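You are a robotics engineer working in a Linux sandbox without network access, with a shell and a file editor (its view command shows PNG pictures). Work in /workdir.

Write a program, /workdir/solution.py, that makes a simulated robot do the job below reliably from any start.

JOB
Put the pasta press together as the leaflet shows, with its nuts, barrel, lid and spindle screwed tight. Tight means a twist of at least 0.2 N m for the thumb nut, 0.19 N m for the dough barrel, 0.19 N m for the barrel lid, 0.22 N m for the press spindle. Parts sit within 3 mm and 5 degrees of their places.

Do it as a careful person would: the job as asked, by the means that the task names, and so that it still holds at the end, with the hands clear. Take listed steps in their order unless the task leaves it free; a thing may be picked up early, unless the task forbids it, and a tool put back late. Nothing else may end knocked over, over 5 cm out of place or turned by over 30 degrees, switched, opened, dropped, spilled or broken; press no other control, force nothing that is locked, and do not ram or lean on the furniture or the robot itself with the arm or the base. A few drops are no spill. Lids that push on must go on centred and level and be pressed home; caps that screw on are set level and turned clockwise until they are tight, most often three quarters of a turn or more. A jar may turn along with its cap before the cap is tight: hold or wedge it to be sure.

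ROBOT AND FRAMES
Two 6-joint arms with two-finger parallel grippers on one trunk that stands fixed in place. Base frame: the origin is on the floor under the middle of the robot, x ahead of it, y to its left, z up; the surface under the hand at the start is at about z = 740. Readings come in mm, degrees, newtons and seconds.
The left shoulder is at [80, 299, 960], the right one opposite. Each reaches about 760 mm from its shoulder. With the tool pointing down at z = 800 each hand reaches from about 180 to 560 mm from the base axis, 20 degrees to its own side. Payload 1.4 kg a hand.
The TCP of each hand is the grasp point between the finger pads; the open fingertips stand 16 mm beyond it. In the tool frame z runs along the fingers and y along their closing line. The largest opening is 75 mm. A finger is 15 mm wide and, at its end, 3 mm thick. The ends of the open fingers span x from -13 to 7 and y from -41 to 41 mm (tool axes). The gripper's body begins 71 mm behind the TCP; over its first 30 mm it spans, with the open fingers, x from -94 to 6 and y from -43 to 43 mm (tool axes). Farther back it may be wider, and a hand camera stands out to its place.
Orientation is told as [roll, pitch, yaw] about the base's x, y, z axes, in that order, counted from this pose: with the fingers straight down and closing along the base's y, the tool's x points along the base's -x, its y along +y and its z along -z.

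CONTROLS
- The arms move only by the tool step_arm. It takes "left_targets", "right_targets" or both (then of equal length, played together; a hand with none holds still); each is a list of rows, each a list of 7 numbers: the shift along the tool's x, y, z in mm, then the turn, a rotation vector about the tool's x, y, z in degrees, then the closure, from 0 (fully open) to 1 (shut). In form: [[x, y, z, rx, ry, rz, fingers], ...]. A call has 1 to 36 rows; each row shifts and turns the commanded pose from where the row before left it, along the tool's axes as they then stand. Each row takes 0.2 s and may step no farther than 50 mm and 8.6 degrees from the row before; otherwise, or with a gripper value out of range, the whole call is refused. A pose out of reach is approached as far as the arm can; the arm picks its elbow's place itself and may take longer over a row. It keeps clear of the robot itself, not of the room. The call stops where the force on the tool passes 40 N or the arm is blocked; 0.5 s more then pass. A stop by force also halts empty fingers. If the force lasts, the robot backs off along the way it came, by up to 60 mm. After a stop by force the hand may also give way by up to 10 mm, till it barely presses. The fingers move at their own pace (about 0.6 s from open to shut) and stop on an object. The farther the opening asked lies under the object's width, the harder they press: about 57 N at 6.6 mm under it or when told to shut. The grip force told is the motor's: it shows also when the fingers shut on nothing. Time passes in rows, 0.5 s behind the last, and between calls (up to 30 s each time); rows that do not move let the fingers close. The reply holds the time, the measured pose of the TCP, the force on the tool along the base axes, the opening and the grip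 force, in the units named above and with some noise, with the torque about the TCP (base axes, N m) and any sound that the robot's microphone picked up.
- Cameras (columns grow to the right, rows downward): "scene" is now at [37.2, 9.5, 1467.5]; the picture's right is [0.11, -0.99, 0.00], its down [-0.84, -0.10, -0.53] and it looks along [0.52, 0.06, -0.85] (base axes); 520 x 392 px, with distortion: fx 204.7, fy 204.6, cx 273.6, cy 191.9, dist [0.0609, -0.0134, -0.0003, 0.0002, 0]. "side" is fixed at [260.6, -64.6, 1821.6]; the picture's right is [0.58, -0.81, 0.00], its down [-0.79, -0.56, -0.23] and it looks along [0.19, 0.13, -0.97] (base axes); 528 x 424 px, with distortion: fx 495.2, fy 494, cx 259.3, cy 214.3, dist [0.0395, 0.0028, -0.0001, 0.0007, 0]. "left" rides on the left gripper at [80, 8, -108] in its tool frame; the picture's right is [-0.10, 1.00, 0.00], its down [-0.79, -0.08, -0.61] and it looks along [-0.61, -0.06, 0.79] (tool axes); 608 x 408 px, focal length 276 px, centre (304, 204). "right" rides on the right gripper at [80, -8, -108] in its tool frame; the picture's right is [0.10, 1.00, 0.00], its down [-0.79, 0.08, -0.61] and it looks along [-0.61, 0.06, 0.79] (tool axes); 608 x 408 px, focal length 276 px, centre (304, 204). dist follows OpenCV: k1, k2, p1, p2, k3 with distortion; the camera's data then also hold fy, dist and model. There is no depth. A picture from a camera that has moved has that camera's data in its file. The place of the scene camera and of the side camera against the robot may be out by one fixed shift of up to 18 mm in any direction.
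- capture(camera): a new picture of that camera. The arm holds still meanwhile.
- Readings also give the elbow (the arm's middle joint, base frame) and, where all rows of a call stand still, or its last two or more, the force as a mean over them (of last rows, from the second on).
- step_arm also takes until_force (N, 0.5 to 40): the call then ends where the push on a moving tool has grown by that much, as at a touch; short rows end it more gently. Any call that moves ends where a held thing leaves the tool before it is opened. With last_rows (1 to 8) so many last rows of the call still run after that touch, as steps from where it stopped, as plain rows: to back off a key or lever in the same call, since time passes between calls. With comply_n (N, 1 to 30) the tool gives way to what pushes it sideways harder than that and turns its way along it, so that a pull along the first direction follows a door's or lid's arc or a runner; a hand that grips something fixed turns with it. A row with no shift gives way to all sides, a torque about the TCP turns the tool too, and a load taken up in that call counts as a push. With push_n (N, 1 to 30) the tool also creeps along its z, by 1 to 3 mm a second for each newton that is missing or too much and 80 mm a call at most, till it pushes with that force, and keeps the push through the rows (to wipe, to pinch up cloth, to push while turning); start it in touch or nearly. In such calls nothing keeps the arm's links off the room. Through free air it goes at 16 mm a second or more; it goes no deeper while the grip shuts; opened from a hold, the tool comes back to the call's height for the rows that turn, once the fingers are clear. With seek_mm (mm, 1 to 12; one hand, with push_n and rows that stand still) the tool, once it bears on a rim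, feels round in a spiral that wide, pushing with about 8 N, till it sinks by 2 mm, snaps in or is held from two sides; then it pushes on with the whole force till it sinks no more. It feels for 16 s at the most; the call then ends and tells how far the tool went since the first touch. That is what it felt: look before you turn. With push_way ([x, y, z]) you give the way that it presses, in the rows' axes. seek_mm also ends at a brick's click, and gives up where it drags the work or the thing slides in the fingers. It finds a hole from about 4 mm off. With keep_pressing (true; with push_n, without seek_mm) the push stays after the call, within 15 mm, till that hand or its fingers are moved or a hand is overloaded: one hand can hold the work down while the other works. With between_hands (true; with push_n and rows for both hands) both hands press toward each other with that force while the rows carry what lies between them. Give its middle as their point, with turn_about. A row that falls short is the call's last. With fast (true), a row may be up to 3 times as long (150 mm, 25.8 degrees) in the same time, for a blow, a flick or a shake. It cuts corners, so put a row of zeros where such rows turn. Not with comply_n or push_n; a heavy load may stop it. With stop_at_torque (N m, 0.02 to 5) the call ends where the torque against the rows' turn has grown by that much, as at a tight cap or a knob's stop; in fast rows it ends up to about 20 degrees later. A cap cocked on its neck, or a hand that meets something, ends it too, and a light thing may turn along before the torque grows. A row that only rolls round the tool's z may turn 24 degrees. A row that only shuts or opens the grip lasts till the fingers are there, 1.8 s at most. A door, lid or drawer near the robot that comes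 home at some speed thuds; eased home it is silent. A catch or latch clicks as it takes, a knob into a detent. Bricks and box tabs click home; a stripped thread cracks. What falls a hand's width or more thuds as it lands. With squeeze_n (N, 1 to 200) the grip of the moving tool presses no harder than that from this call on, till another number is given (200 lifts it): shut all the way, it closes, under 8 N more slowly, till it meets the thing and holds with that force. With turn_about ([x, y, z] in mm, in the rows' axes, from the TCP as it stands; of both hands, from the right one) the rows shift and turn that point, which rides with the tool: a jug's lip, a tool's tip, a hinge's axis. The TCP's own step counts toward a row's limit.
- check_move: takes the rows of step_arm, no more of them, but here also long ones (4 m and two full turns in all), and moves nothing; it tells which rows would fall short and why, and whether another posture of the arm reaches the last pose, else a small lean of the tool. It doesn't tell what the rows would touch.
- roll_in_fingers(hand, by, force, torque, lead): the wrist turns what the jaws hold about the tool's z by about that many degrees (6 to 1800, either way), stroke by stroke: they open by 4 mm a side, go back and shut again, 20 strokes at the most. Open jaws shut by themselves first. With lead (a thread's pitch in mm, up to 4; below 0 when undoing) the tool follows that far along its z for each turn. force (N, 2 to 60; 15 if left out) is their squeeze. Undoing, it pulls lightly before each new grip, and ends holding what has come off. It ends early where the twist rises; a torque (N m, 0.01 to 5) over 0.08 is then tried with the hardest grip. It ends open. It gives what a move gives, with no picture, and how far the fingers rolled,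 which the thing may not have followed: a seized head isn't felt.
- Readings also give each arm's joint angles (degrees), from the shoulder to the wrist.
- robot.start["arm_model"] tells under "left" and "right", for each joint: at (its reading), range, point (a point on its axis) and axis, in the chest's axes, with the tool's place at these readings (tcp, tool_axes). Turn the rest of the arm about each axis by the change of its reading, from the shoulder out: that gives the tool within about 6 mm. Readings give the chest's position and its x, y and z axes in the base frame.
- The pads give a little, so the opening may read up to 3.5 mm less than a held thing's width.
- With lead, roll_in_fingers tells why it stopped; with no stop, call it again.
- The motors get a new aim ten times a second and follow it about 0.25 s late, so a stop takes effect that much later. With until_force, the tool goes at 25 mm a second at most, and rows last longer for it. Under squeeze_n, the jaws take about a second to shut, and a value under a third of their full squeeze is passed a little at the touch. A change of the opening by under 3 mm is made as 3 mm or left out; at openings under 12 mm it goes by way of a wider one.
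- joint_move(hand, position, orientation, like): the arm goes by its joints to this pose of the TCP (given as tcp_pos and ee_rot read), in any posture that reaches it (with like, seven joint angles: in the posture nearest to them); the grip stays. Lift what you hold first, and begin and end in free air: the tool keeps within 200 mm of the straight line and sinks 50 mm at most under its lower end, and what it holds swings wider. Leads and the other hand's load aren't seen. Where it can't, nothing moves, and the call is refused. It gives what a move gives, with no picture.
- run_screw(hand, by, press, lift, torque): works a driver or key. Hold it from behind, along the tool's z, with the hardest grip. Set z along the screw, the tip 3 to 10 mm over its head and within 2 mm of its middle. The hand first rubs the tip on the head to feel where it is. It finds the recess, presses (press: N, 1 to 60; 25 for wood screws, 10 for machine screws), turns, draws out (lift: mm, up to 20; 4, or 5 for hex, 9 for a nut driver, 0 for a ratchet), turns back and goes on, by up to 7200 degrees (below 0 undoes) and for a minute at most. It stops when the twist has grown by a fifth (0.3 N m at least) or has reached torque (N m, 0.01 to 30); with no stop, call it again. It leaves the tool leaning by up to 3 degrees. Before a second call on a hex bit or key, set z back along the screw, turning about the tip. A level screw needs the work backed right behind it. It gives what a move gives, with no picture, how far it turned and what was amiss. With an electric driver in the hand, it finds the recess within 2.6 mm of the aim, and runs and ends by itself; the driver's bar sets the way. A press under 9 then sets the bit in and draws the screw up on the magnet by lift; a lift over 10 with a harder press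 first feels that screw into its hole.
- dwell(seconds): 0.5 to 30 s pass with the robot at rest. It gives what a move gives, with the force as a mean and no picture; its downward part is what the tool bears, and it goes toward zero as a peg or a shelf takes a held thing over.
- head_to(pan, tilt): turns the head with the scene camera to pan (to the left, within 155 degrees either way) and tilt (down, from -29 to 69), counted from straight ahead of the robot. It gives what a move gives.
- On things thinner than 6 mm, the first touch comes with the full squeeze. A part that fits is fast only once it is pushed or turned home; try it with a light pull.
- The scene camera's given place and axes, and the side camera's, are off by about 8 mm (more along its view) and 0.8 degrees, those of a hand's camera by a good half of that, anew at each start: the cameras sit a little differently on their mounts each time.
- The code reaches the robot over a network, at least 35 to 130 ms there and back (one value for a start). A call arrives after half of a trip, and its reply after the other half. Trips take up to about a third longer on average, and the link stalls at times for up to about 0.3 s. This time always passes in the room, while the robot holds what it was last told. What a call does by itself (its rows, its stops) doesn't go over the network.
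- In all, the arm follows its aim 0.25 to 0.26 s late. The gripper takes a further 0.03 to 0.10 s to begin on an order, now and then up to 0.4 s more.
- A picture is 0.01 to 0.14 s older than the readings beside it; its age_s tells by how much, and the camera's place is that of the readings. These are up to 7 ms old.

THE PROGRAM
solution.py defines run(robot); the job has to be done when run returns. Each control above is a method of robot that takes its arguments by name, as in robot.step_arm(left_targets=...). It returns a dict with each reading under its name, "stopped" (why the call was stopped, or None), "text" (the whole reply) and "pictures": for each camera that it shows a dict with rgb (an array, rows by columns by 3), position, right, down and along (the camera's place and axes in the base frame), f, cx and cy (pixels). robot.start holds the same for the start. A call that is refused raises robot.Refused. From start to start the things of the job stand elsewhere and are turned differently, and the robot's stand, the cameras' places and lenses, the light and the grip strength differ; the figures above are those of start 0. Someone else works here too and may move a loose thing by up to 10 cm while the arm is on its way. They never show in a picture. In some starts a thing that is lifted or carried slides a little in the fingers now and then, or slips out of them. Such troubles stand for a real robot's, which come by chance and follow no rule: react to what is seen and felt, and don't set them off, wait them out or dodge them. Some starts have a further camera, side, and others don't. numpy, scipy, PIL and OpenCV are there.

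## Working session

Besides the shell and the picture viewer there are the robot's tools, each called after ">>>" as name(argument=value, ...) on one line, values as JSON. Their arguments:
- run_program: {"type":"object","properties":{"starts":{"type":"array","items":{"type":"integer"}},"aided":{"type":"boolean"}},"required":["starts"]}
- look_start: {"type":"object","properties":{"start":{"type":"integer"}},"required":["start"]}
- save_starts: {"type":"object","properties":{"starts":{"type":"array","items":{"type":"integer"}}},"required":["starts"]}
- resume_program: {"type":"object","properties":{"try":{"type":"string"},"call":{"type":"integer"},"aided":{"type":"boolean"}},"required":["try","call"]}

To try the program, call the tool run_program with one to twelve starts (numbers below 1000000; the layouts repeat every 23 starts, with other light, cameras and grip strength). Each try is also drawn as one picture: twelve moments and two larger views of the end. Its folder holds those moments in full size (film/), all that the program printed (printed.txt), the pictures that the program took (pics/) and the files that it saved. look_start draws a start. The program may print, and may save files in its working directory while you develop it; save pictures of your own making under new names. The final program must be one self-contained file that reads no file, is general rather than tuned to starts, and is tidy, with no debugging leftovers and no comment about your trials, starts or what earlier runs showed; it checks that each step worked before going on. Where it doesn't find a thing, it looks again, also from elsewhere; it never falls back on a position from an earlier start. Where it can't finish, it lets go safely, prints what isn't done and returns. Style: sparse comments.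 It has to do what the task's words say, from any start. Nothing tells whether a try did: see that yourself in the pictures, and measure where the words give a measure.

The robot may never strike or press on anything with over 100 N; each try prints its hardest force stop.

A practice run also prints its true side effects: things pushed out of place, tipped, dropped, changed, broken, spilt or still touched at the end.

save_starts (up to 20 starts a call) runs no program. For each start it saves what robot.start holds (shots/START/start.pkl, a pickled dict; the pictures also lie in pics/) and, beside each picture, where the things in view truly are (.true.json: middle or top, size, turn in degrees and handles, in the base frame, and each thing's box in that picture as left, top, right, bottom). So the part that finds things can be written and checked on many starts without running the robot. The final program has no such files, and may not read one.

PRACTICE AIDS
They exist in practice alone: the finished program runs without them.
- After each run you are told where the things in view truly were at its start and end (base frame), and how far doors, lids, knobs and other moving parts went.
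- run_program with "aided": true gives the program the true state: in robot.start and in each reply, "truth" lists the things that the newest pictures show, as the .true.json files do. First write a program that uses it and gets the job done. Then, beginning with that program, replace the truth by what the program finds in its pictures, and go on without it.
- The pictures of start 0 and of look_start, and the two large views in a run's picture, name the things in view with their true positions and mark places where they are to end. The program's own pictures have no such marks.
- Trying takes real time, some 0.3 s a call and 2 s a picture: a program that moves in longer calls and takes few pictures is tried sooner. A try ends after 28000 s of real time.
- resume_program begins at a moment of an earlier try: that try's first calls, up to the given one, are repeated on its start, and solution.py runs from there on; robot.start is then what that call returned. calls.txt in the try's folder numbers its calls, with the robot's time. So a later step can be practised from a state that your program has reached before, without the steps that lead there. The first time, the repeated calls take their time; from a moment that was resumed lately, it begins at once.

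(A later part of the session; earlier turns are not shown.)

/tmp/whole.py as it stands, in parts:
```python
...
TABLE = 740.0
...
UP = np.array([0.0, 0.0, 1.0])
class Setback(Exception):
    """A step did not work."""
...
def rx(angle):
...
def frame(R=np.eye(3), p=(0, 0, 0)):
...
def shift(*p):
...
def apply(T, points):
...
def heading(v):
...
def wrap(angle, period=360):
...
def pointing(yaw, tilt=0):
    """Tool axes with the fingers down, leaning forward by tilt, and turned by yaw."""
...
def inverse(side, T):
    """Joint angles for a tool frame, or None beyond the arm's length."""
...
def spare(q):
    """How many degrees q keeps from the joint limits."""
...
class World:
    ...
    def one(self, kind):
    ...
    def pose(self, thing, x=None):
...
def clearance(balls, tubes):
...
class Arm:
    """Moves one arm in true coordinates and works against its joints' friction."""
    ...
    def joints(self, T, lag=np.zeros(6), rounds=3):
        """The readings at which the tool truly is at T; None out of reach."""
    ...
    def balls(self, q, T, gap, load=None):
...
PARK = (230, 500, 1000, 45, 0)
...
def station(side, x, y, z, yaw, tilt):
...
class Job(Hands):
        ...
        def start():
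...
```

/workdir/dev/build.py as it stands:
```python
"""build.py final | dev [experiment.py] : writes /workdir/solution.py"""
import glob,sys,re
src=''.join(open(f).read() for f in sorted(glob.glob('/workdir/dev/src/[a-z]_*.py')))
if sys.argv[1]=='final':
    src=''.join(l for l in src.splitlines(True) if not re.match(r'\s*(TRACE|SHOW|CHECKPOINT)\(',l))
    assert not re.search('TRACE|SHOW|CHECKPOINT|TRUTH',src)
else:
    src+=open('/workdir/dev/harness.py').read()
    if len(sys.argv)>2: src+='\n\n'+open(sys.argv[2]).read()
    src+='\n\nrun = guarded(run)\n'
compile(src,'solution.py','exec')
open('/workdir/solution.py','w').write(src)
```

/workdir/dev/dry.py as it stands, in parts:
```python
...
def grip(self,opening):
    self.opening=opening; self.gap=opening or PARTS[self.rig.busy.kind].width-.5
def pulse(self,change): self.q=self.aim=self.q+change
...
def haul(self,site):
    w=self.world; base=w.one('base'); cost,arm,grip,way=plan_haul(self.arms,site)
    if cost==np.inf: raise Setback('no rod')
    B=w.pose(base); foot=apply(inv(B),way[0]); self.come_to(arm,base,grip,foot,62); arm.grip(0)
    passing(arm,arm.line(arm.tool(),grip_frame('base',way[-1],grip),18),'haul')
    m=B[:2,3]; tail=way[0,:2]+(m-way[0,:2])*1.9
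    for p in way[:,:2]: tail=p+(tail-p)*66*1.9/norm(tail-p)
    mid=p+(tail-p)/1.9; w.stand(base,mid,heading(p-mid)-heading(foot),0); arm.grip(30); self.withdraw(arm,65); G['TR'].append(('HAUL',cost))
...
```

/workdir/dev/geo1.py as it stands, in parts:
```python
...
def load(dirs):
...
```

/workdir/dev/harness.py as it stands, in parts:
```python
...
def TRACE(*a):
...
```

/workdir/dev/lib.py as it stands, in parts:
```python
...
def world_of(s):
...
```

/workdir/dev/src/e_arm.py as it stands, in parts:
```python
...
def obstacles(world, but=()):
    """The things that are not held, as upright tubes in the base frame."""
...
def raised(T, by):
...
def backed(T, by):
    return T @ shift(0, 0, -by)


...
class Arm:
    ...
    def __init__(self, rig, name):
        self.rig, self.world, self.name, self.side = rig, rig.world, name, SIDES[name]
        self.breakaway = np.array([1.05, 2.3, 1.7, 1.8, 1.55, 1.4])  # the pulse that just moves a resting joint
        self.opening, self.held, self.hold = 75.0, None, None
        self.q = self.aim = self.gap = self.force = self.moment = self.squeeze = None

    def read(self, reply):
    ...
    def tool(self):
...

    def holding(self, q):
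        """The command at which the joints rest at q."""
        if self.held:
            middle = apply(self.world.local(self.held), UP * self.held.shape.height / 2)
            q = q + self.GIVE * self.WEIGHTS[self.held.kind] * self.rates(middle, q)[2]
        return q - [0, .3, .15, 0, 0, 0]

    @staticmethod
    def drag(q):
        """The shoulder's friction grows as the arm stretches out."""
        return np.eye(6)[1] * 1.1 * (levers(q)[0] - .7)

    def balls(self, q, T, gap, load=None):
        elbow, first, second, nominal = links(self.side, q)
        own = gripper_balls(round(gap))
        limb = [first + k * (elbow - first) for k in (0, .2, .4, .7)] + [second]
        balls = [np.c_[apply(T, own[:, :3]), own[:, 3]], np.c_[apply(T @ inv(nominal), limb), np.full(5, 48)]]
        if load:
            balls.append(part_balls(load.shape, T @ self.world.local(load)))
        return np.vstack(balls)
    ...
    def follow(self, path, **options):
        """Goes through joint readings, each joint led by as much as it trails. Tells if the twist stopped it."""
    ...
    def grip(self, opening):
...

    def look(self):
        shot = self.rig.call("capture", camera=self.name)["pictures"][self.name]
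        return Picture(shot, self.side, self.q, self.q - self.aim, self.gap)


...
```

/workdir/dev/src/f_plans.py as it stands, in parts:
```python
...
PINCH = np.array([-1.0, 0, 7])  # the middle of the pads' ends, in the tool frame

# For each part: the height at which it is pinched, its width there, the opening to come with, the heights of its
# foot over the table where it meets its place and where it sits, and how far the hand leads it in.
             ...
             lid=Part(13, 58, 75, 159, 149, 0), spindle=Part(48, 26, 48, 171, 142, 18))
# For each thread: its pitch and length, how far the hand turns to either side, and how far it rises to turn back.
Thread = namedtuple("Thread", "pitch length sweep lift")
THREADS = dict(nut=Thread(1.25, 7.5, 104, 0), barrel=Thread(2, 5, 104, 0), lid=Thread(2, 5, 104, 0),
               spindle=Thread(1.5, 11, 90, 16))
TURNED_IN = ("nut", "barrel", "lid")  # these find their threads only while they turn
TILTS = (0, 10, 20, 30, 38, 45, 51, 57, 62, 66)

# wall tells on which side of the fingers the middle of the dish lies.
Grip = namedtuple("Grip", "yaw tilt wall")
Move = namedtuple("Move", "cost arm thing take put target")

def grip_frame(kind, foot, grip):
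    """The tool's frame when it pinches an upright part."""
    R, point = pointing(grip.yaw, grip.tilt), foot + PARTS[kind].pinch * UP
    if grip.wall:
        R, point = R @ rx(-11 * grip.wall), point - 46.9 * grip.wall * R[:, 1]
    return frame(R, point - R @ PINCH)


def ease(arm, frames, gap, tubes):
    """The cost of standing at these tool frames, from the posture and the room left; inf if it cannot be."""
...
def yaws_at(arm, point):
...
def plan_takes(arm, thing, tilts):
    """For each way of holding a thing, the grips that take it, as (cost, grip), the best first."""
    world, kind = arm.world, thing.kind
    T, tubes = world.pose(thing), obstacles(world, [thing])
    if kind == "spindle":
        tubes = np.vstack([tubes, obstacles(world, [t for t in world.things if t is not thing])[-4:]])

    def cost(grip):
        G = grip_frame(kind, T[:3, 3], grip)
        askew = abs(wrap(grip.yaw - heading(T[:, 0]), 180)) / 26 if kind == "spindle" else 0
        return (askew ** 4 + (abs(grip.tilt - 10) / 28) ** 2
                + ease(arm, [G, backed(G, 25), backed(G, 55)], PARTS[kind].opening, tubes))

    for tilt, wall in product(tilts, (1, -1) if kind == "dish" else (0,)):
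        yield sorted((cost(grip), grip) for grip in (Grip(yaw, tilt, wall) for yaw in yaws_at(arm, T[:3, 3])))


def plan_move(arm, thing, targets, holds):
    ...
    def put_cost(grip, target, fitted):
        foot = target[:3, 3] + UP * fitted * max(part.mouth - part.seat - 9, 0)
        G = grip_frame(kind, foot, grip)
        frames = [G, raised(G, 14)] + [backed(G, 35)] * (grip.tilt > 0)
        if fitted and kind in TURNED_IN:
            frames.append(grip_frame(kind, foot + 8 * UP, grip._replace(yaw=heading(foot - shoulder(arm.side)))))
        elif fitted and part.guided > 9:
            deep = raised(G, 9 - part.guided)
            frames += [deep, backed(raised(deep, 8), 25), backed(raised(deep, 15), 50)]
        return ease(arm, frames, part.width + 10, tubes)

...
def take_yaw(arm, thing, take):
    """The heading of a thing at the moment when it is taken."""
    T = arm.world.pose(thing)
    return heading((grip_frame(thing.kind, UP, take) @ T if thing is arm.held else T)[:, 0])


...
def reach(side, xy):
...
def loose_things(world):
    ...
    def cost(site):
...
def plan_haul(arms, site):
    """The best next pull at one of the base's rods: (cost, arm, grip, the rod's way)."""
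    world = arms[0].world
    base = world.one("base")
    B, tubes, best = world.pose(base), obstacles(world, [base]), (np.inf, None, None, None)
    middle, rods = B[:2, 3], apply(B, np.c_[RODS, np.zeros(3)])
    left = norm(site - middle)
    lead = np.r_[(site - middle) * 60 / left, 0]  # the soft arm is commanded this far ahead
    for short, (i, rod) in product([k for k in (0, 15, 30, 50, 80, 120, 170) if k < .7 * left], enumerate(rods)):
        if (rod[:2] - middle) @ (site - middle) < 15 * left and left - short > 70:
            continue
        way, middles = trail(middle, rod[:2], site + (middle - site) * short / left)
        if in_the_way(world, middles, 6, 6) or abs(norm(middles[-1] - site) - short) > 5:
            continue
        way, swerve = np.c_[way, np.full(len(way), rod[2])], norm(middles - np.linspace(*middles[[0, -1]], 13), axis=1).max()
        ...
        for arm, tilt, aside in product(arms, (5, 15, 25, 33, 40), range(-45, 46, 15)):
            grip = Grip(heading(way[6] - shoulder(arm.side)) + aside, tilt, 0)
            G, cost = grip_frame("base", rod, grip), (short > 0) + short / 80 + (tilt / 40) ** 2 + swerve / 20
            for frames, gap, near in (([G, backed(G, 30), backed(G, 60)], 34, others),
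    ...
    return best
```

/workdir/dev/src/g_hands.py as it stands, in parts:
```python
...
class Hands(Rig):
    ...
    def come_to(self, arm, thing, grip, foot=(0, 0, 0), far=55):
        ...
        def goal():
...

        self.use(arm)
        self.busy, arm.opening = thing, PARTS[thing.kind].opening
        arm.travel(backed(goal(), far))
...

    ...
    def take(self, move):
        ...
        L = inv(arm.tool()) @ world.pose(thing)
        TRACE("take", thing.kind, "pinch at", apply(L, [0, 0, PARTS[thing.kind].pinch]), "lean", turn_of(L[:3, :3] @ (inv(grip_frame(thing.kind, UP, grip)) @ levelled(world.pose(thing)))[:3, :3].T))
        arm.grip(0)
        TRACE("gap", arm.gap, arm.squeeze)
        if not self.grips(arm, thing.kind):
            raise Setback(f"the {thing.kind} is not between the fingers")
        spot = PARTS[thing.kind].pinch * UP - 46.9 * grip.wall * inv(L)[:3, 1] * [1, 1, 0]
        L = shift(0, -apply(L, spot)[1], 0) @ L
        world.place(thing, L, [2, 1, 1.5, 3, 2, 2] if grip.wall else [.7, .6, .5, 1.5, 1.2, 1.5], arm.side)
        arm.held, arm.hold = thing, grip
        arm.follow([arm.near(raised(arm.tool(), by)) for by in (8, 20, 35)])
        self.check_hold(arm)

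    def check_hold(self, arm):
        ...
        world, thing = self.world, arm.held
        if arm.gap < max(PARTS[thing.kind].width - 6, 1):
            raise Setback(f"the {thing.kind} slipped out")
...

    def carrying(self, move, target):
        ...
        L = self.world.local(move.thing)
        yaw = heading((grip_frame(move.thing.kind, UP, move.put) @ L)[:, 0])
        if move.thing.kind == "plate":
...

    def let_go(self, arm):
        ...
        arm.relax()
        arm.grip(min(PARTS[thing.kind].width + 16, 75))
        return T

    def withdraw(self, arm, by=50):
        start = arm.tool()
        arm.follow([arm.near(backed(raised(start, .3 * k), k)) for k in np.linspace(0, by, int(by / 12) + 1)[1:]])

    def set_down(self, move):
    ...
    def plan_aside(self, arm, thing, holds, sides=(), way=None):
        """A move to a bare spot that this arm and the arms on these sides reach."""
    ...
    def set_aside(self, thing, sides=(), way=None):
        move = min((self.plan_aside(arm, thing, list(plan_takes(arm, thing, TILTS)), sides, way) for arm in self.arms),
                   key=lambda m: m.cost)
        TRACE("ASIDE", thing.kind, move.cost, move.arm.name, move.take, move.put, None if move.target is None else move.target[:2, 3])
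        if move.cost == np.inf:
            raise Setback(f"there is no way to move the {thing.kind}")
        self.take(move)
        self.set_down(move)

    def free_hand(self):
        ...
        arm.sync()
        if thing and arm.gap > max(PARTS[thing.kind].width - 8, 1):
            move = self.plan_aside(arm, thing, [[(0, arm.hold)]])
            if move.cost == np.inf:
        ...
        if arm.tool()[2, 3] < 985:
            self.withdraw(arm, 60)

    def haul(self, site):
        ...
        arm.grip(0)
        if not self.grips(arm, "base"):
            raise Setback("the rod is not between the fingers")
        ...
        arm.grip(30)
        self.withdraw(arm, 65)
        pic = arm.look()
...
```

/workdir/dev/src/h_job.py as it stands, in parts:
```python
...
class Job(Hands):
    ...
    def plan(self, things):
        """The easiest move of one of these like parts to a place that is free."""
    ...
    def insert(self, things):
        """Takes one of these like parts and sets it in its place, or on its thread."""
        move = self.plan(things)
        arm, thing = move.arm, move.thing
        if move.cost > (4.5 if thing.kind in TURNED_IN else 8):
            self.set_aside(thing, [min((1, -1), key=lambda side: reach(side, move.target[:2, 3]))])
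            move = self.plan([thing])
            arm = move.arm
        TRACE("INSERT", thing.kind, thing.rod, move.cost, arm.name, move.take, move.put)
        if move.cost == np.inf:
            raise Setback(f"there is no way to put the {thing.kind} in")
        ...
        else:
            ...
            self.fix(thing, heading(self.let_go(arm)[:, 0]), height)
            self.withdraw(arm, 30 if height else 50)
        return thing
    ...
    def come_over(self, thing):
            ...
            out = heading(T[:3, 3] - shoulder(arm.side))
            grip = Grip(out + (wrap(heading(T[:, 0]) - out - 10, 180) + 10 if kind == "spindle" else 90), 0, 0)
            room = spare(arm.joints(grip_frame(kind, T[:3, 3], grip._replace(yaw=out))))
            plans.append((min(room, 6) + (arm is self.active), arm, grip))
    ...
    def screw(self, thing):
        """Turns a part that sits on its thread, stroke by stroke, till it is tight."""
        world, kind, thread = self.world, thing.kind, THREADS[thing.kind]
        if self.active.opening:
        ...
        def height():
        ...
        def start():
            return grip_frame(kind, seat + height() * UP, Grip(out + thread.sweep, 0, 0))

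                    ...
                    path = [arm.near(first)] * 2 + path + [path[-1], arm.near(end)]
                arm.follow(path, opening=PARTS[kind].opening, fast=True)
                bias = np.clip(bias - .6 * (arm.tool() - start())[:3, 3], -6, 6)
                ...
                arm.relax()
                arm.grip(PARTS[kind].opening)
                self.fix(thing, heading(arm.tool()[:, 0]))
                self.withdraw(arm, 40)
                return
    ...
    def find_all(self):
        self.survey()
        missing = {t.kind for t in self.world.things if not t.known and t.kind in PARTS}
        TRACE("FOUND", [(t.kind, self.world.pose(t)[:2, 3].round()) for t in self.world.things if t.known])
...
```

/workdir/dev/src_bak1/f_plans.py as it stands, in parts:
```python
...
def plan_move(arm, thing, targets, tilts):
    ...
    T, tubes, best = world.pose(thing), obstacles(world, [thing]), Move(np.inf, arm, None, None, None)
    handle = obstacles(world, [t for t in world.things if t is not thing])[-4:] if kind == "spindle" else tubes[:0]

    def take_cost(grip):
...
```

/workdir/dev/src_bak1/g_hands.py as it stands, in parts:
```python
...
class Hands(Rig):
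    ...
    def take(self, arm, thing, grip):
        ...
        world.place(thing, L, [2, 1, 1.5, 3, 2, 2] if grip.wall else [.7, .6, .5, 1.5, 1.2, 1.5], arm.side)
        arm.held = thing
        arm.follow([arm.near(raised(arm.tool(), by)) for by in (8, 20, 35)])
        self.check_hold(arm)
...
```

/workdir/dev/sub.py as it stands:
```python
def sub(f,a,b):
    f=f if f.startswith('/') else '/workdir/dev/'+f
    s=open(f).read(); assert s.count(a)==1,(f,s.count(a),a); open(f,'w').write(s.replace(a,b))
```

View /tmp/a.png

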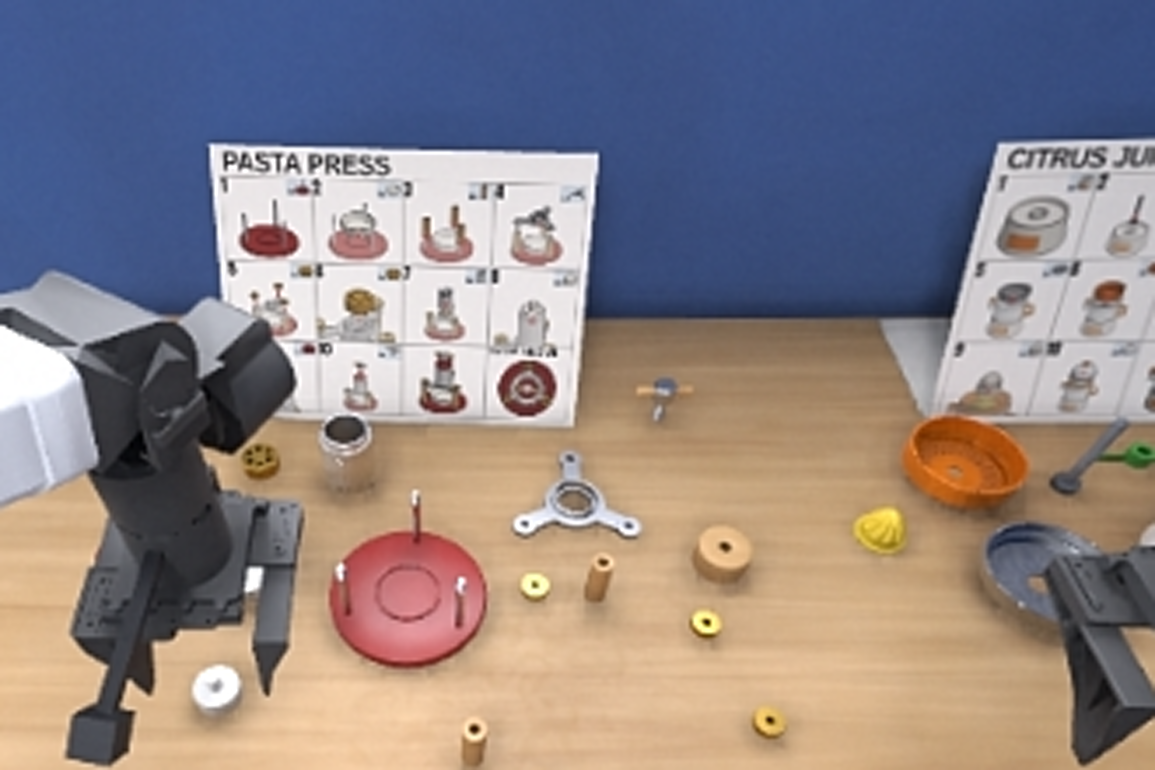

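```bash
cd /workdir/dev; cat > e.py <<'EOF'
from sub import sub
F,G,H='src/f_plans.py','src/g_hands.py','src/h_job.py'
s=open(F).read()
a=s.index('# For each part: the height at which'); b=s.index('# For each thread')
s=s[:a]+'''# The ways to hold each part: the height of the pinch, the width there, the opening to come with and, for the dish's
# wall, the side of the fingers that its middle lies on.
Hold = namedtuple("Hold", "pinch width opening wall", defaults=[0])
HOLDS = dict(base=[Hold(48, 8, 34)], dish=[Hold(20, 3.6, 22, 1), Hold(20, 3.6, 22, -1)], leg=[Hold(48, 21.8, 44)],
             plate=[Hold(19, 51, 72)], nut=[Hold(13.5, 26.6, 48)], die=[Hold(19.5, 43, 64)],
             barrel=[Hold(58, 57.6, 75)], piston=[Hold(37, 14, 36)], lid=[Hold(13, 58, 75)],
             spindle=[Hold(48, 26, 48), Hold(44, 66, 75)])
# The heights of a part's foot over the table where it meets its place and where it sits, and how far it is led in.
Part = namedtuple("Part", "mouth seat guided")
PARTS = dict(dish=Part(17, 14, 3), leg=Part(95, 14, 81), plate=Part(95, 74, 21), nut=Part(95, 82, 0),
             die=Part(92, 82, 8), barrel=Part(92, 82, 0), piston=Part(159, 100, 38), lid=Part(159, 149, 0),
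             spindle=Part(171, 142, 18))
'''+s[b:]
open(F,'w').write(s)
sub(F,'''# wall tells on which side of the fingers the middle of the dish lies.
Grip = namedtuple("Grip", "yaw tilt wall")''','''Grip = namedtuple("Grip", "yaw tilt hold")''')
sub(F,'''def grip_frame(kind, foot, grip):
    """The tool's frame when it pinches an upright part."""
    R, point = pointing(grip.yaw, grip.tilt), foot + PARTS[kind].pinch * UP
    if grip.wall:
        R, point = R @ rx(-11 * grip.wall), point - 46.9 * grip.wall * R[:, 1]
''','''def grip_frame(foot, grip):
    """The tool's frame when it pinches an upright part."""
    R, point, wall = pointing(grip.yaw, grip.tilt), foot + grip.hold.pinch * UP, grip.hold.wall
    if wall:
        R, point = R @ rx(-11 * wall), point - 46.9 * wall * R[:, 1]
''')
sub(F,'''        G = grip_frame(kind, T[:3, 3], grip)
        askew = abs(wrap(grip.yaw - heading(T[:, 0]), 180)) / 26 if kind == "spindle" else 0
        return (askew ** 4 + (abs(grip.tilt - 10) / 28) ** 2
                + ease(arm, [G, backed(G, 25), backed(G, 55)], PARTS[kind].opening, tubes))

    for tilt, wall in product(tilts, (1, -1) if kind == "dish" else (0,)):
        yield sorted((cost(grip), grip) for grip in (Grip(yaw, tilt, wall) for yaw in yaws_at(arm, T[:3, 3])))
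''','''        G, extra = grip_frame(T[:3, 3], grip), ((grip.tilt - 10) / 28) ** 2
        if kind == "spindle":
            extra += 9 if by_ends(grip.hold) else (wrap(grip.yaw - heading(T[:, 0]), 180) / 26) ** 4
        return extra + ease(arm, [G, backed(G, 25), backed(G, 55)], grip.hold.opening, tubes)

    def by_ends(hold):
        return kind == "spindle" and hold.width > 60

    for tilt, hold in product(tilts, HOLDS[kind]):
        yaws = heading(T[:, 1]) + np.array([0, 180]) if by_ends(hold) else yaws_at(arm, T[:3, 3])
        yield sorted((cost(grip), grip) for grip in (Grip(yaw, tilt, hold) for yaw in yaws))
''')
sub(F,'''    if kind == "spindle":
        tubes = np.vstack([tubes, obstacles(world, [t for t in world.things if t is not thing])[-4:]])
''','''    handle = obstacles(world, [t for t in world.things if t is not thing])[-4:]
''')
sub(F,'''        if kind == "spindle":
            extra += 9 if by_ends(grip.hold) else (wrap(grip.yaw - heading(T[:, 0]), 180) / 26) ** 4
        return extra + ease(arm, [G, backed(G, 25), backed(G, 55)], grip.hold.opening, tubes)
''','''        near = tubes
        if by_ends(grip.hold):
            extra += 9
        elif kind == "spindle":
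            extra, near = extra + (wrap(grip.yaw - heading(T[:, 0]), 180) / 26) ** 4, np.vstack([tubes, handle])
        return extra + ease(arm, [G, backed(G, 25), backed(G, 55)], grip.hold.opening, near)
''')
sub(F,'G = grip_frame(kind, foot, grip)','G = grip_frame(foot, grip)')
sub(F,'grip_frame(kind, foot + 8 * UP,','grip_frame(foot + 8 * UP,')
sub(F,'part.width + 10, tubes)','min(grip.hold.width + 10, 75), tubes)')
sub(F,'grip_frame(thing.kind, UP, take)','grip_frame(UP, take)')
sub(F,'+ aside, tilt, 0)','+ aside, tilt, HOLDS["base"][0])')
s=open(F).read().replace('grip_frame("base", ','grip_frame('); open(F,'w').write(s)

s=open(G).read()
s=s.replace('grip_frame("base", ','grip_frame(').replace('grip_frame(thing.kind, ','grip_frame(').replace('grip_frame(move.thing.kind, ','grip_frame(')
open(G,'w').write(s)
sub(G,'self.busy, arm.opening = thing, PARTS[thing.kind].opening','self.busy, arm.hold, arm.opening = thing, grip.hold, grip.hold.opening')
sub(G,'''    @staticmethod
    def grips(arm, kind):
        return max(PARTS[kind].width - 4.5, 1) < arm.gap < PARTS[kind].width + 3

''','')
sub(G,'apply(L, [0, 0, PARTS[thing.kind].pinch])','apply(L, [0, 0, grip.hold.pinch])')
sub(G,'if not self.grips(arm, thing.kind):','if not arm.grips():')
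sub(G,'PARTS[thing.kind].pinch * UP - 46.9 * grip.wall *','grip.hold.pinch * UP - 46.9 * grip.hold.wall *')
sub(G,'if grip.wall else','if grip.hold.wall else')
sub(G,'arm.held, arm.hold = thing, grip\n','arm.held = thing\n')
sub(G,'if arm.gap < max(PARTS[thing.kind].width - 6, 1):','if not arm.grips(6):')
sub(G,'min(PARTS[thing.kind].width + 16, 75)','min(arm.pose_of_grip.hold.width + 16, 75)')
sub(G,'if thing and arm.gap > max(PARTS[thing.kind].width - 8, 1):','if thing and arm.grips(8):')
sub(G,'[[(0, arm.hold)]]','[[(0, arm.pose_of_grip)]]')
sub(G,'if not self.grips(arm, "base"):','if not arm.grips():')
sub(G,'self.busy, arm.hold, arm.opening = thing, grip.hold, grip.hold.opening','self.busy, arm.pose_of_grip, arm.opening = thing, grip, grip.hold.opening')
sub(G,'''        move = min((self.plan_aside(arm, thing, list(plan_takes(arm, thing, TILTS)), sides, way) for arm in self.arms),
                   key=lambda m: m.cost)
        TRACE("ASIDE", thing.kind, move.cost, move.arm.name, move.take, move.put, None if move.target is None else move.target[:2, 3])
        if move.cost == np.inf:
            raise Setback(f"there is no way to move the {thing.kind}")
        self.take(move)
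        self.set_down(move)
''','''        """Moves a thing to a bare spot or, if it is hemmed in, one of its neighbours."""
        xy = self.world.pose(thing)[:2, 3]
        parts = [t for t in loose_things(self.world) if t.kind in PARTS]
        for part in sorted(parts, key=lambda t: norm(self.world.pose(t)[:2, 3] - xy))[:4]:
            move = min((self.plan_aside(arm, part, list(plan_takes(arm, part, TILTS)), sides, way) for arm in self.arms),
                       key=lambda m: m.cost)
            TRACE("ASIDE", part.kind, move.cost, move.arm.name, move.take, move.put, None if move.target is None else move.target[:2, 3])
            if move.cost < np.inf:
                self.take(move)
                self.set_down(move)
                return
        raise Setback(f"there is no way to move the {thing.kind}")
''')
s=open(G).read().replace('pose_of_grip','taken_by'); open(G,'w').write(s)
E='src/e_arm.py'
sub(E,'self.opening, self.held, self.hold =','self.opening, self.held, self.taken_by =')
sub(E,'''    def look(self):''','''    def grips(self, slack=4.5):
        """Whether the shut fingers stand as far apart as the thing that they came for is wide."""
        return max(self.taken_by.hold.width - slack, 1) < self.gap < self.taken_by.hold.width + 3

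    def look(self):''')
sub(H,'''        move = self.plan(things)
        arm, thing = move.arm, move.thing
        if move.cost > (4.5 if thing.kind in TURNED_IN else 8):
            self.set_aside(thing, [min((1, -1), key=lambda side: reach(side, move.target[:2, 3]))])
            move = self.plan([thing])
            arm = move.arm
''','''        move = self.plan(things)
        for _ in range(3):
            if move.cost < (4.5 if move.thing.kind in TURNED_IN else 8):
                break
            self.set_aside(move.thing, [min((1, -1), key=lambda side: reach(side, move.target[:2, 3]))])
            move = self.plan([move.thing])
        arm, thing = move.arm, move.thing
''')
sub(H,'not self.grips(arm, thing.kind)','not arm.grips()')
sub(H,'else 90), 0, 0)','else 90), 0, HOLDS[kind][0])')
sub(H,'grip_frame(kind, T[:3, 3], grip._replace','grip_frame(T[:3, 3], grip._replace')
sub(H,'grip_frame(kind, seat + height() * UP, Grip(out + thread.sweep, 0, 0))','grip_frame(seat + height() * UP, Grip(out + thread.sweep, 0, hold))')
sub(H,'opening=PARTS[kind].opening, fast','opening=hold.opening, fast')
sub(H,'arm.grip(PARTS[kind].opening)','arm.grip(hold.opening)')
sub(H,'world, kind, thread = self.world, thing.kind, THREADS[thing.kind]','world, kind, thread, hold = self.world, thing.kind, THREADS[thing.kind], HOLDS[thing.kind][0]')
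sub(H,'if not t.known and t.kind in PARTS}','if not t.known and t.kind in HOLDS}')
sub('dry.py',"PARTS[self.rig.busy.kind].width-.5","self.taken_by.hold.width-.5")
sub('dry.py',"grip_frame('base',way[-1],grip)","grip_frame(way[-1],grip)")
EOF
python e.py; grep -n "PARTS\[" src/*.py | grep -E "width|opening|pinch"; (python dry.py 8 15 2>&1 | cut -c1-500 | uniq > /tmp/d1.txt &  python dry.py 22 1 2>&1 | cut -c1-500 | uniq > /tmp/d2.txt; wait); sleep 5; cat /tmp/d1.txt /tmp/d2.txt
```

```text
Setback: there is no way to move the spindle
GAVE UP too many setbacks
8 site[290.  20.] [leg>l0.0] H2.7 H0.2 dis:l10/0.2 leg:l10/0.1 leg:l10/0.1 leg:r10/0.4 pla:r30/0.9 nut:r0/0.6 nut:r0/0.8 nut:r0/1.3 die:l45/4.9 [barrel>l2.0] bar:l0/0.3 pis:l10/1.8 lid:l0/1.6 [spindle>linf] [spindle>linf] [spindle>linf] [spindle>linf] [spindle>linf] [spindle>linf] [spindle>linf] {('dip<enter', 'die'): 0.2} 17s
15 site[290. -20.] [nut>r0.0] [nut>r0.0] [piston>r0.0] H3.5 H1.6 H0.1 dis:l10/0.2 leg:r10/0.4 leg:r10/0.1 leg:r62/5.5 pla:r30/0.6 nut:r0/0.5 nut:r0/0.5 [nut>l0.3] nut:l0/0.5 die:l0/2.4 [barrel>r2.1] bar:r0/0.3 pis:r10/1.8 [lid>l7.3] lid:l0/1.3 spi:r20/0.7 {('dip<set_down', 'nut'): 0.5, ('glide<come_to', 'lid'): 0.9, ('dip<set_down', 'lid'): -1.1} 19s
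22 site[290. -40.] [dish>l0.1] H2.5 H0.2 dis:l10/0.2 leg:r10/0.4 leg:r10/0.1 leg:r38/1.3 pla:r20/0.2 nut:r0/0.6 nut:r0/0.7 [nut>linf] [barrel>r1.6] [nut>l6.4] nut:l0/0.5 die:l0/2.4 bar:r0/0.6 pis:l30/2.8 lid:l0/1.5 spi:r20/0.5 {('dip<set_down', 'nut'): -0.8} 16s
1 site[290. -20.] [dish>l0.1] H0.6 dis:l10/0.5 leg:r10/0.4 leg:r10/0.1 leg:r30/0.9 pla:r20/0.1 nut:r0/0.5 nut:r0/0.7 nut:r0/0.9 die:l10/2.8 [barrel>r0.5] bar:r0/0.3 pis:l10/2.1 [lid>l6.2] lid:l0/1.3 spi:r45/4.1 {('dip<set_down', 'lid'): -0.7} 14s
```

```bash
cd /workdir/dev; cat > t26.py <<'EOF'
from lib import *
w=world_of(8)
class R: pass
rig=R(); rig.world=w
arm=Arm(rig,'right'); arm.q=arm.aim=inverse(-1,station(-1,*PARK)); arm.gap=75
sp=w.one('spindle'); T=w.pose(sp)
for t in w.things:
    if t is not sp and t.kind!='holder': t.known=False
tubes=obstacles(w,[sp])
for tilt in (57,62,64,66,68,70):
    G=grip_frame(T[:3,3],Grip(1,tilt,HOLDS['spindle'][1]))
    for d in (0,5,10,25,55):
        q=arm.joints(backed(G,d)); 
        if q is None: print(tilt,d,None); continue
        b=arm.balls(q,backed(G,d),75); print(tilt,d,q,spare(q),clearance(b,tubes).round(1),(b[:,2]-b[:,3]).min()-TABLE)
EOF
python t26.py; python - <<'EOF'
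import pickle
d=pickle.load(open('/workdir/shots/8/start.pkl','rb'))
for j in d['arm_model']['right']['joints'] if isinstance(d['arm_model']['right'],dict) and 'joints' in d['arm_model']['right'] else [d['arm_model']['right']]: print(j)
EOF
```

```text
57 0 None
57 5 None
57 10 None
57 25 [ 1.6  79.15 33.21  9.54  0.5   0.34] 7.453277572212212 16.7 35.028943450426254
57 55 [ 1.63 67.04 54.06  0.85  0.52  0.35] 28.301075523163785 23.0 51.36811450087714
62 0 [ 1.59 89.45 19.03  8.39  0.52  0.29] -6.7264477136888985 23.3 8.7580375725272
62 5 [ 1.6  84.13 29.43  3.32  0.52  0.29] 3.6672744146249165 19.3 11.105395386456621
62 10 [ 1.6  80.97 35.41  0.51  0.53  0.3 ] 9.647587851573245 15.6 13.452753200386155
62 25 [ 1.62 74.27 47.62 -4.98  0.54  0.3 ] 21.856576981459096 6.6 20.494826642174417
62 55 [  1.65  64.72  63.92 -11.67   0.56   0.32] 38.15435959973897 6.2 34.57897352575117
64 0 [ 1.6  84.89 30.03 -0.05  0.53  0.27] 4.273253413914503 23.4 3.712509490020693
64 5 [ 1.6  81.77 35.98 -2.87  0.53  0.28] 10.220714923917324 19.1 5.904365223966124
64 10 [ 1.61 79.27 40.68 -5.05  0.54  0.28] 14.917975249841344 14.9 8.096220957911441
64 25 [ 1.62 73.33 51.48 -9.89  0.55  0.28] 25.723216129729604 3.9 14.67178815974762
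64 55 [  1.65  64.31  67.01 -16.34   0.58   0.3 ] 41.24679553932478 -0.6 27.82292256341998
66 0 [ 1.6  82.88 35.9  -5.9   0.54  0.26] 10.139335324979168 24.0 -1.314393140156767
66 5 [ 1.61 80.35 40.7  -8.16  0.55  0.26] 14.943018033496966 19.5 0.7192900752222613
66 10 [  1.61  78.16  44.79 -10.06   0.55   0.26] 19.032982667945458 15.1 2.7529732906012896
66 25 [  1.63  72.71  54.75 -14.54   0.57   0.27] 28.98750150141485 2.4 8.85402293673826
66 55 [  1.66  64.13  69.72 -20.87   0.59   0.28] 43.95830321813639 -7.3 21.056122229012203
68 0 [  1.61  81.67  40.19 -10.98   0.56   0.24] 14.4313852770909 24.8 -6.316545811485412
68 5 [  1.61  79.44  44.42 -12.97   0.56   0.24] 18.658717379964653 20.3 -4.443512844405859
68 10 [  1.62  77.46  48.15 -14.71   0.57   0.24] 22.387292374236974 15.7 -2.5704798773263065
68 25 [  1.63  72.38  57.53 -18.98   0.58   0.25] 31.768709948252987 2.3 3.0486190239123516
68 55 [  1.66  64.17  72.09 -25.27   0.61   0.26] 46.327609376347525 -14.0 14.286816826389781
70 0 [  1.61  80.93  43.57 -15.62   0.57   0.22] 17.807864860309248 25.7 -11.287854171457639
70 5 [  1.61  78.91  47.44 -17.46   0.57   0.22] 21.682447574151805 21.1 -9.577753454829462
70 10 [  1.62  77.07  50.93 -19.1    0.58   0.23] 25.170619148614048 16.6 -7.867652738201059
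70 25 [  1.63  72.28  59.9  -23.24   0.59   0.23] 34.14059880177109 3.0 -2.737350588316076
70 55 [  1.67  64.42  74.14 -29.56   0.62   0.24] 48.381748096194684 -20.4 7.523253711454117
{'at': [-31.95, 6.18, 0.0, 97.06, 77.83, 90.58, -31.07], 'range': [[-148.0, 173.0], [-88.0, 118.0], [0.0, 0.0], [2.0, 175.0], [-88.0, 88.0], [2.0, 178.0], [-118.0, 118.0]], 'point': [[60.0, -300.0, -40.9], [77.0, -310.6, 0.0], [77.0, -310.6, 0.0], [101.1, -325.6, 262.5], [315.1, -459.1, 264.8], [347.5, -479.2, 190.0], [313.2, -458.3, 155.5]], 'axis': [[0.0, 0.0, 1.0], [0.5291, 0.8485, 0.0], [0.0, 0.0, 0.0], [0.5291, 0.8485, 0.0], [0.5291, 0.8485, 0.0], [-0.8484, 0.529, 0.0187], [-0.0212, 0.0013, -0.9998]], 'slides': [False, False, False, False, False, False, False], 'tcp': [266.4, -457.5, 25.4], 'tool_axes': [[-0.9997, 0.0153, 0.0213], [0.0153, 0.9999, 0.001], [-0.0212, 0.0013, -0.9998]]}
```

```bash
cd /workdir/dev; cat > e.py <<'EOF'
from sub import sub
E,F,G,H='src/e_arm.py','src/f_plans.py','src/g_hands.py','src/h_job.py'
sub(E,'''    return T @ shift(0, 0, -by)
''','''    """The tool's frame drawn back along its fingers and, the more it leans, upward."""
    return raised(T @ shift(0, 0, -by), .4 * by * norm(T[:2, 2]))
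''')
sub(F,'[deep, backed(raised(deep, 8), 25), backed(raised(deep, 15), 50)]','[deep, backed(deep, 30), backed(deep, 65)]')
sub(F,'57, 62, 66)','56, 60, 63, 66)')
sub(F,'''# The ways to hold each part: the height of the pinch, the width there, the opening to come with and, for the dish's
# wall, the side of the fingers that its middle lies on.
Hold = namedtuple("Hold", "pinch width opening wall", defaults=[0])''','''# The ways to hold each part: the height of the pinch, the width there, the opening to come with, the side of the
# fingers that the dish's middle lies on, and how far short the fingers stop.
Hold = namedtuple("Hold", "pinch width opening wall short", defaults=[0, 0])''')
sub(F,'Hold(44, 66, 75)','Hold(44, 66, 75, short=5)')
sub(F,'return frame(R, point - R @ PINCH)','return frame(R, point - R @ (PINCH + grip.hold.short * UP))')
sub(G,'''by=50):
        start = arm.tool()
        arm.follow([arm.near(backed(raised(start, .3 * k), k)) for''','''by=65):
        start = arm.tool()
        arm.follow([arm.near(backed(start, k)) for''')
sub(G,'self.withdraw(arm, 60)','self.withdraw(arm, 75)')
sub(G,'self.withdraw(arm, 65)','self.withdraw(arm, 80)')
sub(H,'self.withdraw(arm, 30 if height else 50)','self.withdraw(arm, 40 if height else 65)')
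sub(H,'self.withdraw(arm, 40)','self.withdraw(arm, 50)')
EOF
python e.py; (python dry.py 8 15 0 2>&1 | cut -c1-500 | uniq > /tmp/d1.txt &  python dry.py 22 10 7 2>&1 | cut -c1-500 | uniq > /tmp/d2.txt; wait); sleep 5; cat /tmp/d1.txt /tmp/d2.txt
```

```text
8 site[290.  20.] [leg>l0.0] H2.7 H0.2 dis:l10/0.2 leg:l10/0.1 leg:l10/0.1 leg:r10/0.4 pla:r30/0.9 nut:r0/0.6 nut:r0/0.8 nut:r0/1.3 die:l45/4.9 [barrel>l2.0] bar:l0/0.3 pis:l10/1.8 lid:l0/1.6 [spindle>r18.5] spi:l20/0.4 {('dip<enter', 'die'): 0.2} 18s
15 site[290. -20.] [nut>r0.0] [nut>r0.0] [piston>r0.0] H3.5 H1.6 H0.1 dis:l10/0.2 leg:r10/0.4 leg:r10/0.1 leg:r63/5.6 pla:r30/0.6 nut:r0/0.5 nut:r0/0.5 [nut>l0.3] nut:l0/0.5 die:l0/2.4 [barrel>r2.1] bar:r0/0.3 pis:r10/1.8 [lid>l7.3] lid:l0/1.3 spi:r20/0.7 {('dip<set_down', 'nut'): 0.5, ('glide<come_to', 'lid'): 0.9, ('dip<set_down', 'lid'): -1.1} 19s
0 site[290.  20.] [nut>l0.0] [nut>l0.0] [leg>l0.0] H1.6 H0.1 dis:l0/0.6 leg:l10/0.1 leg:r10/0.4 leg:l38/1.8 pla:r20/0.4 nut:r0/0.5 nut:l0/0.8 nut:l0/0.5 die:l0/2.4 bar:l0/0.3 pis:l30/2.5 lid:l0/1.3 spi:l20/0.2 {} 16s
22 site[290. -40.] [dish>l0.1] H2.5 H0.2 dis:l10/0.2 leg:r10/0.4 leg:r10/0.1 leg:r38/1.3 pla:r20/0.2 nut:r0/0.6 nut:r0/0.7 [nut>linf] [barrel>r1.6] [nut>l6.3] nut:l0/0.5 die:l0/2.4 bar:r0/0.6 pis:l30/2.8 lid:l0/1.5 spi:r20/0.5 {('dip<set_down', 'nut'): -0.8} 18s
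10 site[290.  20.] [leg>l0.0] H2.4 H1.6 H0.0 dis:r10/0.2 leg:r10/0.1 leg:l10/0.4 leg:l51/2.8 pla:r30/0.8 nut:r0/0.5 nut:r0/0.8 nut:r0/1.1 die:l10/2.8 bar:l0/0.7 pis:l10/1.8 [lid>l2.0] lid:l0/1.3 spi:r51/3.6 {('dip<set_down', 'lid'): -0.7} 15s
7 site[300.  20.] [dish>r0.1] H2.3 H0.1 dis:r10/0.5 leg:r10/0.1 leg:r38/1.8 leg:r38/1.9 pla:r10/0.1 nut:r0/0.6 nut:r0/0.8 [nut>r1.9] nut:r0/0.9 die:l0/2.7 [barrel>l0.5] bar:l0/0.3 pis:l10/1.8 lid:l0/1.6 spi:l20/0.2 {('dip<set_down', 'nut'): -0.5} 16s
```

```bash
cd /workdir/dev; python build.py dev
```

```text
(no output)
```

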